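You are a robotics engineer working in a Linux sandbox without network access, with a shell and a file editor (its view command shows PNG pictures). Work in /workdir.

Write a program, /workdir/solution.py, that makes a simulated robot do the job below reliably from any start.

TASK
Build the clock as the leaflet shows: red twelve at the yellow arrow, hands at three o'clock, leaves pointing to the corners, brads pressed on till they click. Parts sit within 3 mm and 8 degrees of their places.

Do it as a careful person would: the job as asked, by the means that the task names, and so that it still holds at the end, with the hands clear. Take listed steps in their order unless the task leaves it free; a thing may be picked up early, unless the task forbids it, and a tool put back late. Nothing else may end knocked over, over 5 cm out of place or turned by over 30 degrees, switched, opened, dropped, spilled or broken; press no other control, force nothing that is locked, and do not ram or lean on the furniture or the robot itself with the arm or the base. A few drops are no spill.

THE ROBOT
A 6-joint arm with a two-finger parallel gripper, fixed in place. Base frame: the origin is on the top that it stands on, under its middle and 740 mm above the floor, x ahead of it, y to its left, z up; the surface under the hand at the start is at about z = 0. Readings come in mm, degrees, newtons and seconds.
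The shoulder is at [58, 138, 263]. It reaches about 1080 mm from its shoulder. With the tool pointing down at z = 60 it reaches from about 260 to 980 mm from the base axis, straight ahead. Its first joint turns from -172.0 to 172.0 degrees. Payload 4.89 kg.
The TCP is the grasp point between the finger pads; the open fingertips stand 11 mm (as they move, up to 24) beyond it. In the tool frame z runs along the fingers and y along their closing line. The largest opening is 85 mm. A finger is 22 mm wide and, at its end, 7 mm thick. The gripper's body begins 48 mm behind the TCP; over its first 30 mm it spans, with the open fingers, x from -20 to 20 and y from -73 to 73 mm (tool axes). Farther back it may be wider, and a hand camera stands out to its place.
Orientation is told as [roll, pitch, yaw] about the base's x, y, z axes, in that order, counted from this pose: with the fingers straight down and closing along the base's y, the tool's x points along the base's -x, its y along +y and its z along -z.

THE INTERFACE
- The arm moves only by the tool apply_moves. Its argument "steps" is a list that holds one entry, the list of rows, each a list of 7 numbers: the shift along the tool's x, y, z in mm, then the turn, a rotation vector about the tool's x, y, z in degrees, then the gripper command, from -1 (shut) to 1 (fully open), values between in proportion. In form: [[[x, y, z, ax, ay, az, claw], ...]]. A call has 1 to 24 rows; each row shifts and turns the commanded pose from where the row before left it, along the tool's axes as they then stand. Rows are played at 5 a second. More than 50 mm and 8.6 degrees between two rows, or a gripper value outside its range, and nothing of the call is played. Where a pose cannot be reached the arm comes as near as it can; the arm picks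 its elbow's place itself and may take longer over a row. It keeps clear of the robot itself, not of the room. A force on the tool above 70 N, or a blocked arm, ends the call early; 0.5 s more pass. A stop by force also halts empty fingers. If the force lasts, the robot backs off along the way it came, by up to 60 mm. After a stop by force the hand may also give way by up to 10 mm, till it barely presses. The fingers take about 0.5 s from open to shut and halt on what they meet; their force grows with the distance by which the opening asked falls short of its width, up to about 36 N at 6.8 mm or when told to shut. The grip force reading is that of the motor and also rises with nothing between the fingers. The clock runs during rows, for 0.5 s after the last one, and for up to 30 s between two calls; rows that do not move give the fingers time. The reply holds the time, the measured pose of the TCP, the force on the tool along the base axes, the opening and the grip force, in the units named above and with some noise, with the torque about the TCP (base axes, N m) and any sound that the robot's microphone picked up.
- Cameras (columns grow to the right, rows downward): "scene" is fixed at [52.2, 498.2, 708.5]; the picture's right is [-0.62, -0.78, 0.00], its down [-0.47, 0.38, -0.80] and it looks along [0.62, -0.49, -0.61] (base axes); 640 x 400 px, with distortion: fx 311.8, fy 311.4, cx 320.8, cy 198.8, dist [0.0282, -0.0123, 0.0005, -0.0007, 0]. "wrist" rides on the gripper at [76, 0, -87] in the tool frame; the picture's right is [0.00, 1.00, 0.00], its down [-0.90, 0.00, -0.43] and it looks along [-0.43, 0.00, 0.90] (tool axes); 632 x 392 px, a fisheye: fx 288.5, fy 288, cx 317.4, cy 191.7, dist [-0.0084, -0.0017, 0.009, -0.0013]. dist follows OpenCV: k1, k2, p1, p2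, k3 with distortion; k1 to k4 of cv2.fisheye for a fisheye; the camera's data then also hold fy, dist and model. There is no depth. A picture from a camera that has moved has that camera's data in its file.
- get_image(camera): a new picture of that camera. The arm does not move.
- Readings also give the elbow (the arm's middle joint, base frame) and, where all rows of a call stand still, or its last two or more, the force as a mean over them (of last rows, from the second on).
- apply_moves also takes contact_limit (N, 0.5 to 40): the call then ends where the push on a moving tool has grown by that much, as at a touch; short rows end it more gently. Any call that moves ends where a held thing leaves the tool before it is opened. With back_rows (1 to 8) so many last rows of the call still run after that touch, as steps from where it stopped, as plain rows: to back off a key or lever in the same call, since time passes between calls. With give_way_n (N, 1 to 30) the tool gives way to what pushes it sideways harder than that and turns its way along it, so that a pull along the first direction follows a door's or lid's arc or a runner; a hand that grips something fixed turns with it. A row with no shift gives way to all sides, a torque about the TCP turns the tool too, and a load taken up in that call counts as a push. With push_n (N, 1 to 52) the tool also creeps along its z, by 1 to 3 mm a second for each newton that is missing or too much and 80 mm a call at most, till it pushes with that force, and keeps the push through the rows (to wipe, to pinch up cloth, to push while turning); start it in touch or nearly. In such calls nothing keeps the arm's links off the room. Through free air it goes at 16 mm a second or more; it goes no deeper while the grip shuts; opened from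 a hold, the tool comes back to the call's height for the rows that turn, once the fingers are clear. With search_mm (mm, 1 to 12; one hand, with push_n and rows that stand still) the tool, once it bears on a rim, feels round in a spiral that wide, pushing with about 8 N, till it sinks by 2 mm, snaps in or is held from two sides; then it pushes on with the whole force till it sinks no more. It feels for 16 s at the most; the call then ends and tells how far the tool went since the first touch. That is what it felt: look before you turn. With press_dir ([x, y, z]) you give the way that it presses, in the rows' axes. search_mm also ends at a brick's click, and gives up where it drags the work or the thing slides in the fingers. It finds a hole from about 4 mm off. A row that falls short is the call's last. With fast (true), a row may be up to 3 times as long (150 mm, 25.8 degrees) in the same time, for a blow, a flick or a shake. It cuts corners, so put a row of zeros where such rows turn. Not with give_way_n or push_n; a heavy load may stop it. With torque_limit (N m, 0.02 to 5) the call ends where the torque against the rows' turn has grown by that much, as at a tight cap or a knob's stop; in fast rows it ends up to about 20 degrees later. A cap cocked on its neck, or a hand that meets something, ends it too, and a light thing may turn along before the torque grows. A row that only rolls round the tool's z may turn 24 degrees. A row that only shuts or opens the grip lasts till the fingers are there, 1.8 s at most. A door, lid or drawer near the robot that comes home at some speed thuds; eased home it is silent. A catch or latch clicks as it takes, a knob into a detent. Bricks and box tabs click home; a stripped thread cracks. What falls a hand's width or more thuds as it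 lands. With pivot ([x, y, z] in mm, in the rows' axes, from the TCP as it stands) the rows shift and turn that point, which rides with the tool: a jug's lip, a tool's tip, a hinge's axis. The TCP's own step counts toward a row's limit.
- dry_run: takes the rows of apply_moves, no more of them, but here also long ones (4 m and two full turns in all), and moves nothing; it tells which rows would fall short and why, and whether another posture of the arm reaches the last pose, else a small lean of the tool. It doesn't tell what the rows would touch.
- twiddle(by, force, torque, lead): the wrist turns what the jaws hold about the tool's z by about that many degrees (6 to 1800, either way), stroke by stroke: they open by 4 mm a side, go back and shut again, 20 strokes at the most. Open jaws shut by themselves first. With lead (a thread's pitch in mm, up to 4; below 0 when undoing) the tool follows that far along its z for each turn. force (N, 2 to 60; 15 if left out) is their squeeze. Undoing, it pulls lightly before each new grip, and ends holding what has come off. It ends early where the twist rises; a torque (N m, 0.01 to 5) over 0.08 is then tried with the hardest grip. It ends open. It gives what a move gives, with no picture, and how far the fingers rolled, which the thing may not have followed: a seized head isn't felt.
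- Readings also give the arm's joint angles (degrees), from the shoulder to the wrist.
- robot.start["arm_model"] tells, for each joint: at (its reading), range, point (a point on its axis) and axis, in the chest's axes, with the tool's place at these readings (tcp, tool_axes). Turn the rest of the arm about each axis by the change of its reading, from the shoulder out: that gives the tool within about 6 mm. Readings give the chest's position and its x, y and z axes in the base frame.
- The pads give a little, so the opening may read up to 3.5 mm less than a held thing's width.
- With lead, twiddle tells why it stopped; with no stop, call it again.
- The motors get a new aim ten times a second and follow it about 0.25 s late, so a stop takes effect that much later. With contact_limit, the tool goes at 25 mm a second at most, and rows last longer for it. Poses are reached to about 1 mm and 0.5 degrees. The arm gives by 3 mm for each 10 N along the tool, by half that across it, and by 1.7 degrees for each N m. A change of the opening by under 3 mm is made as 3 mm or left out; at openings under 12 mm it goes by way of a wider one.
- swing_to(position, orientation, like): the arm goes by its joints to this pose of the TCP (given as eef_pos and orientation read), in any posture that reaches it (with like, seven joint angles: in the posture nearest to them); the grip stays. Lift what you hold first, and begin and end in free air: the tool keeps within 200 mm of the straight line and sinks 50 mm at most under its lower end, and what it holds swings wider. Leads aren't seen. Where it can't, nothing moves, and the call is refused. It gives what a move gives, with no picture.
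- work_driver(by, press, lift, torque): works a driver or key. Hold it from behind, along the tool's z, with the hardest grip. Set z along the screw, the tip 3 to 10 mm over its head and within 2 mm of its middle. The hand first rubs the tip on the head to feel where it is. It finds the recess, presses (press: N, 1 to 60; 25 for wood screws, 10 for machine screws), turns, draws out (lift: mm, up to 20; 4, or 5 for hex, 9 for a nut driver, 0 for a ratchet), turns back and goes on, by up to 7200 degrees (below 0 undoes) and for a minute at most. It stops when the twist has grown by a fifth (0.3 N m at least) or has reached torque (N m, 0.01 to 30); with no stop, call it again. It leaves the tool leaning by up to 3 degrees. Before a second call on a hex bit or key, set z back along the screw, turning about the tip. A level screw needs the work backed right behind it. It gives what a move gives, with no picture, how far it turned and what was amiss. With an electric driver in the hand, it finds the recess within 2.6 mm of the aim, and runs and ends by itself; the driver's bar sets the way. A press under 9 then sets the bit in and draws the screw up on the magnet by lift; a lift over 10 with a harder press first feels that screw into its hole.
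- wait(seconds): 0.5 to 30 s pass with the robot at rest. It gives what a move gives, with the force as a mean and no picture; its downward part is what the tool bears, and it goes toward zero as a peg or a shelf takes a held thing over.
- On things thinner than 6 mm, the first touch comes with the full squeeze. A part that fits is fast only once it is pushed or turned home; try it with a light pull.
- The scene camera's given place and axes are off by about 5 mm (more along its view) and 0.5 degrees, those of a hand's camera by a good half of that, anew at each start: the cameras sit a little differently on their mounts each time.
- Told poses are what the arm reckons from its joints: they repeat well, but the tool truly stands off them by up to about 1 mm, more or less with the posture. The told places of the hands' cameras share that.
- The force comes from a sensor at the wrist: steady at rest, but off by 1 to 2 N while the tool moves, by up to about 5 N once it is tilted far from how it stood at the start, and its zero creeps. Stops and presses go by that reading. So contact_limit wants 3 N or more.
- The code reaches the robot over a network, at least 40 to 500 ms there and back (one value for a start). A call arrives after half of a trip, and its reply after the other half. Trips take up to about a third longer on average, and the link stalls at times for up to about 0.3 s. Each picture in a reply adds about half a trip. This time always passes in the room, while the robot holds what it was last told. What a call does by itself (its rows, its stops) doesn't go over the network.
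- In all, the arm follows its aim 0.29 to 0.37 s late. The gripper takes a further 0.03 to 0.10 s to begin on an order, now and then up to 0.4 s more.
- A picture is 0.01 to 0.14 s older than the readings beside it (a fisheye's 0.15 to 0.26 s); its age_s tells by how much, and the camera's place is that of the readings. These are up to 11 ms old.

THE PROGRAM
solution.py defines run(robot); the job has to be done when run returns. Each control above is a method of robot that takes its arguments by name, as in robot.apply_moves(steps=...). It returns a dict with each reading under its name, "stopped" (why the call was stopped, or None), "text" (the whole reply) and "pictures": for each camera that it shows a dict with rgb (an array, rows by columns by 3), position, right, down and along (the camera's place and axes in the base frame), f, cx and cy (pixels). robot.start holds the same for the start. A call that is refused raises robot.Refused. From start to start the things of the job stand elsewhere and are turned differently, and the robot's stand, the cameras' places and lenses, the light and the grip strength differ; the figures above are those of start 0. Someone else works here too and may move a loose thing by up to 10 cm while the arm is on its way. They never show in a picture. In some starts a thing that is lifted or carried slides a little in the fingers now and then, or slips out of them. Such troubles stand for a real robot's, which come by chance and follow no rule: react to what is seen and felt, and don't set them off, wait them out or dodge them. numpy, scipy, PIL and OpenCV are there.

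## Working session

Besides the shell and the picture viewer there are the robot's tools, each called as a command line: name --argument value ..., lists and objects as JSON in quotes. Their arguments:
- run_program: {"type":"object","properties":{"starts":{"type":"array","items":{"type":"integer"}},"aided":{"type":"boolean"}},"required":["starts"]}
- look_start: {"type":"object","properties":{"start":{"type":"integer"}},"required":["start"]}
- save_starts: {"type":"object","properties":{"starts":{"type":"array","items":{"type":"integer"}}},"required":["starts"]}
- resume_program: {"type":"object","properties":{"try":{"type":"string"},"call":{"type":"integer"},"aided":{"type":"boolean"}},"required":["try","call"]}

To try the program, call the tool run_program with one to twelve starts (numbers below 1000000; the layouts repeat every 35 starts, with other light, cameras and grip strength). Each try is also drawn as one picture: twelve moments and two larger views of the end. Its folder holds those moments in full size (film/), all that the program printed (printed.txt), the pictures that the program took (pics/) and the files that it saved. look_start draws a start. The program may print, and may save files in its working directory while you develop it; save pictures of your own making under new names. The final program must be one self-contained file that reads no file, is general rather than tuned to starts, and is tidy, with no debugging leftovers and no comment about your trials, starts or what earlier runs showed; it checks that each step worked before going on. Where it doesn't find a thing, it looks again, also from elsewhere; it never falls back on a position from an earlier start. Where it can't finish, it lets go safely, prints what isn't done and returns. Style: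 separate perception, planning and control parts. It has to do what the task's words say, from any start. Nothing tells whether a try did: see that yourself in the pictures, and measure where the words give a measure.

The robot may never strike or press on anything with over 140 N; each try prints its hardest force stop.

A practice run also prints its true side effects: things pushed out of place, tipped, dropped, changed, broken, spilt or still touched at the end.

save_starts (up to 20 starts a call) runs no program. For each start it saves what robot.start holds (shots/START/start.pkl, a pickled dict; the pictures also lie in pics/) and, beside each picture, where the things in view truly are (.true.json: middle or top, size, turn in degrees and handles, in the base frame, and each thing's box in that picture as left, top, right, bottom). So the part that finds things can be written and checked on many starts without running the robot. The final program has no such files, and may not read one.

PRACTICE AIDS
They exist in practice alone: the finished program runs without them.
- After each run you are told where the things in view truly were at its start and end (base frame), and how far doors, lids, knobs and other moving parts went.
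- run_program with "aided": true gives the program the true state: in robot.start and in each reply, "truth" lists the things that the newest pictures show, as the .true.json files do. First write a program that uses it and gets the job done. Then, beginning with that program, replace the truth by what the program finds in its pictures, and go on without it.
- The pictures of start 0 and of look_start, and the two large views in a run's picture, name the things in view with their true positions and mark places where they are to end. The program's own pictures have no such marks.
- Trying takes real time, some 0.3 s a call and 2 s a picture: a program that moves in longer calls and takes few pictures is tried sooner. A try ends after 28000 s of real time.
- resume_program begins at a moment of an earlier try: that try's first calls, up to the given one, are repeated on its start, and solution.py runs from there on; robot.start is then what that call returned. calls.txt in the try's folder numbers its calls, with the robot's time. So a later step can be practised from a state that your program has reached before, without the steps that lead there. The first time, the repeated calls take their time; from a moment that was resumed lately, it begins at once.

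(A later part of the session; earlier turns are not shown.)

```bash
cd /workdir && wc -l src/*.py && cat src/n_builder.py
```

```text
   219 src/a_geometry.py
    43 src/b_hand.py
   214 src/c_parts.py
   405 src/d_sight.py
   409 src/e_scene.py
    62 src/g_kinematics.py
   222 src/h_space.py
   267 src/i_grasps.py
    99 src/k_arm.py
   139 src/m_scout.py
   378 src/n_builder.py
    11 src/z_run.py
  2468 total
# ======================================================================================
# The job: taking each part to its seat, and checking it there.
# ======================================================================================

def first(options):
    return next(iter(options), None)


class Hold:
    """A part in the jaws: the tool's pose in its frame, its width there, and the opening under
    which the jaws can no longer have it as they took it."""

    def __init__(self, part, grasp, width, least):
        self.part, self.grasp, self.width, self.least = part, grasp, width, least


class Builder:
    """Builds the clock seat by seat; what goes wrong in a step is looked at and tried again."""

    TRIES = 16
    PRESSES = (15, 28, 40, 52)
    BACK = pose(-GraspPlanner.APPROACH * Z)

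    def __init__(self, scout):
        self.scout, self.arm, self.scene = scout, scout.arm, scout.scene
        self.grasps, self.hold = GraspPlanner(scout.planner), None

    def vacant(self):
        return [seat for seat in SEATS if all(part.seat is not seat for part in self.scene.parts)]

    def build(self):
        """Fills the seats in order, then puts right whatever the last look finds amiss."""
        for _ in range(5):
            for seat in self.vacant():
                self.fill(seat)
            amiss = self.audit()
            if not amiss:
                return
            self.put_right(amiss[0])
        raise Trouble(f"the {amiss[0].kind.name} does not sit as it should")

    def withdraw(self):
        """Sets down what the jaws may still hold, and takes the hand up and clear."""
        arm = self.arm
        if self.hold is not None:
            with contextlib.suppress(Trouble):
                self.set_down(self.hold)
        arm.lift(max(0, 120 - arm.tool[2, 3]))
        arm.set_opening(WIDEST)

    def fill(self, seat):
        """Puts a part into the seat, trying again in other ways if that doesn't work."""
        for _ in range(self.TRIES):
            part = self.scout.find(seat)
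            if part is None:
                raise Trouble(f"no loose {seat.kind.name} is to be found")
            try:
                if self.put_in(part, seat):
                    part.seat = seat
                    return
            except Trouble as trouble:
                part.troubles += 1
                print(f"{seat.name}: {trouble}")
        raise Trouble(f"the {seat.name} could not be put in place")

    def put_in(self, part, seat):
        """Takes the part to its seat, or a step toward that; True once it sits there."""
        scene, clicks = self.scene, self.arm.clicks
        if not scene.sits(part, seat):
            transfer = self.plan(part, seat) if len(part.failed) < 3 else None
            if transfer is None:
                self.rearrange(part)
                return False
            self.assemble(self.take(part, transfer), seat, transfer)
        self.confirm(part, seat)
        for _ in range(2):
            if (scene.is_home(part, seat) and abs(scene.askew(part, seat)) > 4.5
                    and self.turn_round(part, seat)):
                self.confirm(part, seat)
        if part.kind is BRAD and scene.sits(part, seat) and self.arm.clicks == clicks:
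            self.snap(part)
        return scene.sits(part, seat)

    def plan(self, part, seat):
        """The move into the seat; a sprig that can't go in as it belongs goes in turned at first."""
        space = map_of(self.scene, part)
        goals = (Assembling(seat, self.scene.plaque, swing)
                 for swing in ((0, 45, 75) if part.kind is SPRIG else (0,)))
        return first(transfer for goal in goals for transfer in self.grasps.transfers(part, goal, space))

    # ---- taking, carrying and setting down --------------------------------------------

    def grip(self, part, transfer):
        """Measures a part once more from close by, and shuts the jaws on it."""
        arm, scene, width = self.arm, self.scene, transfer.width
        space, planned = map_of(scene), part.pose @ transfer.grasp
        note("take", part.kind.name, part.pose[:3, 3], part.tilt, "w", width, transfer.gap, "tilt", angle(planned[:3, 2], -Z), angle((transfer.goal @ transfer.grasp)[:3, 2], -Z), "tip", apply(transfer.grasp, fingertip(width) * Z), "short", transfer.short)
        self.scout.set_opening(width + 2 * transfer.gap, space)
        if not self.scout.travel(planned @ self.BACK, space):
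            part.failed.append(planned)
            raise Trouble("the hand found no way to the part")
        part.doubted = not (scene.measure(part, self.scout.picture()) or part.doubted)
        if part.doubted:
            self.scout.review(part)
            raise Trouble("the part does not seem to lie as it did")
        tool = part.pose @ transfer.grasp
        note("measured", tool[:3, 3] - planned[:3, 3], turn_between(planned, tool), truth(part.kind, part.pose))
        arrived = arm.reach(tool, 5, contact_limit=4) or distance(arm.tool, tool) < 1.5
        grasp = transfer.grasp @ pose(apply(invert(tool), arm.tool[:3, 3]) * (1, 0, 1))
        asked = part.kind.squeezed(width)
        narrowest = asked - 1 if part.kind.is_soft else width - 6
        gripped = arrived and arm.set_opening(asked) and arm.holds(narrowest) and arm.opening < width + 2
        note("grip", arm.opening, arm.reply["finger_force"], apply(invert(tool), arm.tool[:3, 3]))
        if not gripped:
            part.failed.append(planned)
            self.let_go(width if arrived else arm.opening - 2 * GraspPlanner.RELEASE_GAP)
            self.scout.review(part)
            raise Trouble("the jaws did not close on the part as planned")
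        self.hold = Hold(part, grasp, width, arm.opening - 4.5)
        return self.hold

    def take(self, part, transfer):
        """Grips a part and lifts it clear."""
        hold, corners = self.grip(part, transfer), apply(part.pose, part.kind.corners)
        self.arm.lift(10 + max(0, map_of(self.scene, part).at(corners, 3).max() - corners[:, 2].min()))
        part.close_views = []
        self.check(hold)
        return hold

    def check(self, hold):
        """If the part has left the jaws, looks for it."""
        if not self.arm.holds(hold.least):
            self.scene.parts.remove(hold.part)
            self.hold = None
            self.scout.search_near(self.arm.tool[:3, 3])
            raise Trouble("the part has slipped out of the fingers")

    def carry(self, hold, goal, space):
        """Takes the held part to a pose; False if there is no way."""
        load = apply(invert(hold.grasp), hold.part.kind.corners)
        arrived = self.scout.travel(goal @ hold.grasp, space, 9, load)
        self.check(hold)
        return arrived

    def let_go(self, width):
        self.hold = None
        self.arm.set_opening(width + 2 * GraspPlanner.RELEASE_GAP)
        self.arm.move([self.arm.tool @ self.BACK], 12)

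    def set_down(self, hold, transfer=None):
        """Sets the held part down on a free spot, and looks how it has come to lie."""
        arm, part, space = self.arm, hold.part, map_of(self.scene, hold.part)
        others = (other for goal in self.grasps.resting_places(part, self.scene.mat, space)
                  for other in self.grasps.deliveries(hold.grasp, hold.width, goal, space))
        for transfer in itertools.chain(filter(None, [transfer]), others):
            if self.carry(hold, shifted(transfer.goal, (transfer.short + 16) * Z), space):
                arm.feel_to(shifted(arm.tool, -(16 if transfer.short else 19) * Z))
                break
        else:
            arm.feel_to(shifted(arm.tool, -arm.tool[2, 3] * Z), 4)
        part.pose, part.failed = arm.tool @ invert(hold.grasp), []
        note("set down", part.pose[:3, 3], part.tilt)
        self.let_go(hold.width)
        self.scout.review(part)

    def rearrange(self, part):
        """Gets a part that can't go straight to its seat to lie better: sets it down elsewhere,
        more nearly upright, or clears its neighbours away, or else pushes one of them aside."""
        crowd = sorted((other for other in self.scene.parts if other.seat is None
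                        and other.covers(part.middle, part.kind.radius + 25)),
                       key=lambda other: distance(other.pose, part.pose))
        for move in (self.lay_better, self.shove):
            for other in crowd:
                if move(other):
                    return
        part.failed = []
        self.scout.review(part)
        raise Trouble("there is no way to grip the part")

    def lay_better(self, part):
        """Moves a part to a free spot of the mat; False if there is no grasp for that."""
        space = map_of(self.scene, part)
        transfer = len(part.failed) < 5 and first(
            transfer for goal in self.grasps.resting_places(part, self.scene.mat, space)
            for transfer in self.grasps.transfers(part, goal, space))
        if transfer:
            self.set_down(self.take(part, transfer), transfer)
        return bool(transfer)

    def shove(self, part):
        """Pushes a part to a handier spot with the shut fingertips; False if there is no room."""
        arm, space = self.arm, map_of(self.scene)
        for start, end in itertools.islice(self.grasps.shoves(part, space, map_of(self.scene, part)), 4):
            self.scout.set_opening(0, space)
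            if self.scout.travel(start @ self.BACK, space) and arm.reach(start, 5, contact_limit=4):
                arm.feel_to(end, 4)
                note("shove", start[:3, 3], end[:3, 3], arm.tool[:3, 3])
                way = unit((end - start)[:3, 3])
                part.pose = shifted(part.pose, max(0, GraspPlanner.SHOVE - distance(arm.tool, end)) * way)
                part.failed = []
                arm.move([shifted(arm.tool, -4 * way), shifted(arm.tool, 30 * Z - 4 * way)], 12)
                self.scout.review(part)
                return True
        return False

    # ---- seating -----------------------------------------------------------------------

    def assemble(self, hold, seat, transfer):
        """Brings the held part into its seat and lets go, or else sets it down.

        A sprig goes in as it has come to lie in the jaws, since the fingers have little room."""
        scene, part = self.scene, hold.part
        home = invert(scene.plaque) @ transfer.goal
        planned = home @ hold.grasp
        for attempt, aside in enumerate((0, 0, 1.8, -1.8, 3.4, -3.4)):
            if not self.hover(hold, seat, home, attempt > 0):
                break
            if part.kind is SPRIG:
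                home = pose(home[:3, 3], turn(Z, heading((planned @ invert(hold.grasp))[:3, 0])))
            tool = scene.plaque @ home @ hold.grasp
            engaged = self.lower(hold, seat, shifted(tool, aside * unit(tool[:3, 0] * (1, 1, 0))))
            if engaged or not self.arm.holds(hold.least):
                part.pose = scene.plaque @ home
                return self.let_go(hold.width)
            self.arm.lift(8)
        self.set_down(hold)
        raise Trouble("the part did not go into its seat")

    def hover(self, hold, seat, home, wary):
        """Brings the held part over its seat, and measures both; False if that doesn't work.

        The first look is from above all posts, in case the plaque has been moved."""
        scene, kind = self.scene, hold.part.kind
        heights = [seat.entry + 10]
        if distance(self.arm.tool, scene.plaque @ home @ hold.grasp) > seat.entry + 20:
            heights.insert(0, max(heights[0], 62 - seat.pose[2, 3]))
        for height in heights:
            for _ in range(3):
                if not self.carry(hold, shifted(scene.plaque @ home, height * Z), map_of(scene, hold.part)):
                    return False
                view = self.scout.picture()
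                if scene.follow_plaque([view], [apply(view.tool @ invert(hold.grasp), kind.solid)]):
                    break
                self.scout.find_plaque_again()
            else:
                return False
        note("before", truth(kind, view.tool @ invert(hold.grasp), view.tool))
        grasp = scene.in_hand(kind, view, hold.grasp, hold.width, wary)
        hold.grasp = hold.grasp if grasp is None else grasp
        note("after ", truth(kind, view.tool @ invert(hold.grasp), view.tool))
        return grasp is not None

    def lower(self, hold, seat, tool):
        """Lowers the tool nearly to this pose, as the fingers allow; True if the part engages.

        A part that has entered but rubs is moved the way that it is pushed, and lowered on. A stem
        that lands beside its hole tells how far down it reaches."""
        arm = self.arm
        low = max(1.6, self.grasps.shortfalls(tool[None], hold.width, map_of(self.scene, hold.part))[0])
        arm.reach(shifted(tool, (seat.entry + 4) * Z), 5, contact_limit=4)
        note("above", (arm.tool - tool)[:2, 3])
        free = arm.force
        for _ in range(4):
            push = (arm.force - free) * (1, 1, 0)
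            aside = unit(push) * (np.linalg.norm(push) > 1.5)
            if aside.any():
                arm.move([shifted(arm.tool, 1.1 * aside)], rest=0)
            arm.feel_to(shifted(arm.tool, (tool[2, 3] + low - arm.tool[2, 3]) * Z))
            height = arm.tool[2, 3] - tool[2, 3]
            note("height", height, low, arm.force - free)
            if not max(low + 2, seat.entry / 2) < height < seat.entry - 2.3:
                break
        if hold.part.kind.has_stem and abs(height - seat.entry) < 3:
            hold.grasp = shifted(hold.grasp, (height - seat.entry + 0.4) * Z)
        return height < np.clip(low + 2, seat.entry - 7, seat.entry - 2.5)

    def confirm(self, part, seat):
        """Measures a part that should be in its seat; if it isn't there, looks for it."""
        scene, scout = self.scene, self.scout
        views = [scout.picture()]
        scene.follow_plaque(views, [part.solid])
        seen = scene.on_seat(part, seat, views)
        if seen.quality < SURE or not scene.sits(seen, seat):
            views = scout.look_round(part.middle, 135 + part.kind.radius / 2)
            scene.follow_plaque(views, [part.solid])
            seen = scene.on_seat(part, seat, views)
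        note("seated", truth(part.kind, seen.pose), truth(part.kind, scene.plaque @ seat.pose))
        if seen.quality < LIKELY:
            scout.review(part)
            raise Trouble("the part is not in its seat")
        part.pose, part.close_views, part.failed = seen.pose, views, []

    def snap(self, brad):
        """Presses a brad with the shut fingertips, harder and harder, until it clicks."""
        arm, space, clicks = self.arm, map_of(self.scene), self.arm.clicks
        top = np.array([*brad.pose[:2, 3], brad.solid[..., 2].max()])
        self.scout.set_opening(0, space)
        for swing in (0, 45, -45, 90, -90):
            tool = tool_pose(top + fingertip(0) * Z, yaw_of(arm.tool) + swing)
            if self.grasps.workable(tool[None], space, 0)[0] and self.scout.travel(shifted(tool, 10 * Z), space, 5):
                arm.feel_to(shifted(tool, -3 * Z))
                for force in self.PRESSES:
                    if arm.clicks == clicks:
                        arm.press(force)
                        note("press", force, arm.tool[2, 3] - tool[2, 3])
                arm.lift(30)
                break
        if arm.clicks == clicks:
            raise Trouble("the brad did not click")

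    # ---- the last look -----------------------------------------------------------------

    def audit(self):
        """Looks at the parts that later work may have disturbed; gives those that sit badly."""
        scene, amiss = self.scene, []
        for seats in AUDITS:
            middle = np.mean([(scene.plaque @ seat.pose)[:3, 3] for seat in seats], axis=0)
            views = self.scout.look_round(middle, 165)
            scene.follow_plaque(views)
            for part in [part for part in scene.parts if part.seat in seats]:
                seen = scene.on_seat(part, part.seat, views)
                note("audit", part.seat.name, truth(part.kind, seen.pose))
                if seen.quality > LIKELY and scene.sits(seen, part.seat):
                    part.pose = seen.pose
                else:
                    amiss.append(part)
        return amiss

    def put_right(self, part):
        """Turns a clock hand to its hour, or marks a flower or sprig to be seated anew."""
        if part.kind in (HOUR_HAND, MINUTE_HAND):
            part.pose = self.scene.on_seat(part, part.seat, self.scout.look_round(part.middle, 150)).pose
            self.turn_round(part, part.seat)
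        elif part.kind.has_stem:
            part.seat = None
            self.scout.review(part)

    def turn_round(self, part, seat):
        """Turns a part in its seat the way that it has to point; False if that can't be done."""
        if part.kind is SPRIG:
            return self.turn_sprig(part, seat)
        return part.kind is not RING and self.turn_hand(part, seat)

    def turn_sprig(self, sprig, seat):
        """Takes a sprig by its hub and turns it in its eyelet."""
        scene, space = self.scene, map_of(self.scene, sprig)
        transfer = first(self.grasps.transfers(sprig, Turning(seat, scene.plaque), space))
        if transfer is None:
            return False
        hold = self.grip(sprig, transfer)
        askew, raised = scene.askew(sprig, seat), shifted(self.arm.tool, max(1, transfer.short) * Z)
        arc = turns_about(sprig.pose[:3, 3], np.linspace(0, -askew, 2 + int(abs(askew) / 6)))
        self.arm.move(arc @ raised, 4, contact_limit=6)
        note("turned sprig", askew, transfer.short, self.arm.reply["force"])
        sprig.pose = self.arm.tool @ invert(hold.grasp)
        self.let_go(hold.width)
        return True

    def turn_hand(self, hand, seat):
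        """Takes the blade of a clock hand between the fingertips and swings it to its hour."""
        arm, space = self.arm, map_of(self.scene, hand)
        home, askew = self.scene.plaque @ seat.pose, self.scene.askew(hand, seat)
        along = max(26, hand.kind.corners[:, 1].max() - 15)
        for side in (0, 180):
            grasp = pose((0, along, fingertip(8) - 1), turn(Z, 90 + side) @ TOOL_DOWN)
            arc = home @ spins(np.linspace(askew, 0, 2 + int(abs(askew) / 6))) @ grasp
            self.scout.set_opening(24, space)
            if self.grasps.workable(arc, space, 24).all() and self.scout.travel(arc[0] @ self.BACK, space):
                if arm.reach(arc[0], 5, contact_limit=4):
                    arm.set_opening(15)
                    arm.move(arc, 4, contact_limit=6)
                    arm.reach(arc[-1])
                    arm.set_opening(4)
                    note("turned", askew, arm.opening, apply(invert(arc[-1]), arm.tool[:3, 3]))
                hand.pose = home
                self.let_go(14)
                return True
        return False
```

```bash
cd /workdir && cat src/k_arm.py src/m_scout.py src/z_run.py
```

```text
# ======================================================================================
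# Control: moving the arm and the jaws.
# ======================================================================================

class Arm:
    """Plays lists of tool poses on the robot and keeps its latest readings."""

    ROWS_PER_CALL = 24
    STEP, TURN = 44.0, 7.6
    GRAIN = np.array([1, 1, 1, 0.5, 0.5, 0.5])    # the arm moves by whole multiples of these

    def __init__(self, robot):
        self.robot = robot
        self.reply, self.clicks = robot.start, 0
        self.claw = float(np.clip(2 * robot.start["opening"] / WIDEST - 1, -1, 1))

    @property
    def tool(self):
        rotation = Rotation.from_euler("xyz", self.reply["orientation"], degrees=True)
        return pose(self.reply["eef_pos"], rotation.as_matrix() @ TOOL_DOWN)

    @property
    def opening(self):
        return self.reply["opening"]

    @property
    def force(self):
        return np.array(self.reply["force"])

    def holds(self, width):
        """Whether the jaws press on something that is at least this wide."""
        return self.opening > width and self.reply["finger_force"] > 1.5

    @property
    def stopped(self):
        return bool(self.reply["stopped"]) or any("out of reach" in key for key in self.reply)

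    def row(self, start, goal):
        change = np.hstack([apply(invert(start), goal[:3, 3]), turn_between(start, goal)])
        return (change / self.GRAIN).round() * self.GRAIN

    def rows(self, poses, step):
        """The rows that lead from the present pose through these, each within the limits."""
        rows, start = [], self.tool
        last = start
        for goal in poses:
            count = int(max(distance(start, goal) / step,
                            np.linalg.norm(turn_between(start, goal)) / self.TURN)) + 1
            for k in range(1, count + 1):
                row = self.row(last, blend(start, goal, k / count))
                rows.append([*row.tolist(), self.claw])
                last = last @ nudged(np.eye(4), row)
            start = goal
        return rows

    def still(self, count):
        return [[0.0] * 6 + [self.claw]] * count

    def play(self, rows, **options):
        """Plays the rows; False if the robot stopped on the way."""
        for first in range(0, len(rows), self.ROWS_PER_CALL):
            self.reply = self.robot.apply_moves(steps=[rows[first:first + self.ROWS_PER_CALL]],
                                                **options)
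            self.clicks += any(sound in str(self.reply.get("heard")) for sound in ("snap", "click"))
            if self.stopped:
                return False
        return True

    def move(self, poses, step=STEP, rest=2, **options):
        return self.play(self.rows(poses, step) + self.still(rest), **options)

    def reach(self, goal, step=STEP, **options):
        """Moves straight to the goal, and then by what is still amiss."""
        for _ in range(3):
            if not self.move([goal], step, 1, **options):
                return False
            if (np.abs(apply(invert(self.tool), goal[:3, 3])) < 0.6).all():
                break
        return True

    def lift(self, height):
        return self.move([shifted(self.tool, height * Z)], 12, 0)

    def feel_to(self, goal, step=2.5):
        """Moves slowly to the goal; True if the tool touches something on the way."""
        return not self.move([goal], step, 0, contact_limit=4)

    def press(self, force):
        """Pushes straight down with this force."""
        down = self.tool[:3, :3].T @ -Z
        self.play(self.still(6), push_n=force, press_dir=down.tolist())

    def set_opening(self, opening):
        self.claw = float(np.clip(2 * opening / WIDEST - 1, -1, 1))
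        return self.play(self.still(4))

    def picture(self, camera):
        reply = self.robot.get_image(camera="wrist")
        return View(camera, reply["pictures"]["wrist"], self.tool, self.opening)
# ======================================================================================
# Looking about: taking the hand camera where the scene needs it.
# ======================================================================================

class Trouble(Exception):
    """A step has not worked."""


class Scout:
    """Moves the hand about and keeps the scene up to date."""

    # Spots on and round the mat that are looked at, in a first and in a second round.
    SURVEYS = ([(x, -100) for x in (300, 120, -120, -330)]
               + [(x, 40) for x in (-420, -270, -120, 120, 270, 420)]
               + [(x, 185) for x in (420, 290, 150, 0, -150, -290, -420)],
               [(x, -200) for x in (-480, -320, -160, 0, 160, 320, 480)]
               + [(x, -30) for x in (490, 350, 200, 0, -200, -350, -490)]
               + [(x, 120) for x in (-490, -350, -210, -70, 70, 210, 350, 490)]
               + [(x, 260) for x in (430, 280, -280, -430)])

    def __init__(self, arm, planner, scene):
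        self.arm, self.planner, self.scene = arm, planner, scene

    def picture(self):
        return self.arm.picture(self.scene.camera)

    def travel(self, goal, space, gap=12, load=np.zeros((0, 3))):
        """Takes the tool to the goal by a free way; False if there is none or it is cut short."""
        way = self.planner.route(self.arm.tool, goal, space, self.arm.opening, gap, load)
        return way is not None and self.arm.move(way)

    def set_opening(self, opening, space):
        """Opens or shuts the empty jaws, first rising clear of what they would sweep over."""
        low, high = sorted([opening, self.arm.opening])
        if high - low > 2:
            swept = np.vstack([pad_points(low, (high - low) / 2), hand_points(high)])
            lack = 6 - space.clearance(self.arm.tool[None], swept, 3)[0]
            if 0 < lack < 100:
                self.arm.lift(lack + 1)
            self.arm.set_opening(opening)

    def look_at(self, target, reach, space, gap=14, wish=None, unlike=()):
        """A list with a picture of the target from about that far, or an empty one."""
        self.set_opening(WIDEST, space)
        places = self.planner.viewpoint(target, reach, space, self.arm.opening, gap, self.arm.tool,
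                                        wish, unlike)
        for place in itertools.islice(places, 6):
            if self.travel(place, space, gap):
                return [self.picture()]
        return []

    def look_round(self, target, reach, gap=14):
        """Pictures of the target from two sides."""
        space = map_of(self.scene)
        views = self.look_at(target, reach, space, gap)
        return views + self.look_at(target, reach, space, gap, None, [target - v.eye for v in views])

    def overview(self):
        """Pictures of the whole table from high up."""
        self.arm.move([shifted(self.arm.tool, (335 - self.arm.tool[2, 3]) * Z)])
        base, space, views = self.planner.kinematics.points[0] * (1, 1, 0), map_of(self.scene), []
        for bearing in (30, -10, -50):
            if self.travel(tool_pose(base + turn(Z, bearing) @ X * 420 + 335 * Z, bearing), space):
                views.append(self.picture())
        return views

    def find_workplace(self):
        """Finds the plaque and the mat, calibrates the camera on the plaque, and finds the parts."""
        scene, views = self.scene, self.overview()
        if not (scene.find_plaque(views) and scene.find_mat(views)):
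            raise Trouble("the plaque and the mat are not to be seen")
        space, middle, close = map_of(scene), scene.plaque[:3, 3], []
        for yaw, back, tilt in ((-120, 87, 0), (-90, 122, 25), (-40, 122, 0), (0, 122, 30),
                                (40, 87, 0), (90, 122, 25), (120, 87, 0)):
            yaw += heading(middle)
            direction = turn(Z, yaw) @ turn(Y, -tilt) @ -Z
            if self.travel(tool_pose(middle - back * direction, yaw, direction), space, 25):
                close.append(self.picture())
        if not scene.calibrate(close):
            raise Trouble("the camera could not be calibrated on the plaque")
        views = self.survey(self.SURVEYS[0])
        scene.find_racks(views + close)
        self.gather(views)

    def survey(self, spots):
        space, mat = map_of(self.scene), self.scene.mat
        return [view for spot in spots for view in self.look_at(
            apply(mat, (*spot, 2)), 235, space, 30, -Z + 0.15 * mat[:3, 1])]

    def gather(self, views):
        """Finds the missing parts in the pictures, and takes a closer look at doubtful ones."""
        scene = self.scene
        for part in scene.find_parts(scene.missing(), views):
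            if part.kind in scene.missing() and not claimed(part.middle, scene.parts):
                scene.parts.append(part)
                self.inspect(part)

    def inspect(self, part, reach=8):
        """Measures a part afresh from two sides; if it isn't there, it is struck off the scene."""
        views = self.look_round(part.middle, 135 + part.kind.radius / 2)
        seen = self.scene.fit(part.kind, views, part.middle, reach, part)
        found = seen is not None and seen.quality > LIKELY
        if found:
            part.pose, part.quality, part.close_views = seen.pose, seen.quality, views
        else:
            self.scene.parts.remove(part)
        return found

    def review(self, part):
        """Finds a part again that may have rolled or been pushed a little way."""
        if not self.inspect(part, 18):
            self.search_near(part.middle)

    def find_plaque_again(self):
        self.scene.find_plaque(self.overview())

    def search_near(self, point):
        """Looks for missing parts round a point."""
        self.gather(self.look_round(np.array([*point[:2], MAT_TOP]), 230, 35))

    def find(self, seat):
        """A loose part for the seat, measured well enough to plan a grasp, or None.

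        One that is in the seat's way comes first, and one that has given trouble last."""
        scene, kind, surveys = self.scene, seat.kind, list(self.SURVEYS)
        place = (scene.plaque @ seat.pose)[:3, 3]
        while True:
            loose = [part for part in scene.parts if part.kind is kind and part.seat is None]
            if loose:
                part = min(loose, key=lambda part: (
                    not part.covers(place, 20), part.troubles // 2,
                    -scene.floor_at(part.middle)[0], part.tilt))
                if part.close_views or (part.tilt < 0.1 and kind is not SPRIG) or self.inspect(part):
                    return part
                self.search_near(part.middle)
            elif surveys:
                self.gather(self.survey(surveys.pop(0)))
            else:
                return None
def run(robot):
    scout = Scout(Arm(robot), Planner(Kinematics(robot.start)), Scene())
    builder = Builder(scout)
    try:
        scout.find_workplace()
        builder.build()
        print("The clock is built.")
    except (Trouble, robot.Refused) as trouble:
        left = ", ".join(seat.name for seat in builder.vacant()) or "nothing"
        print(f"Not finished: {trouble}. Still to be put in place: {left}.")
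    builder.withdraw()
```

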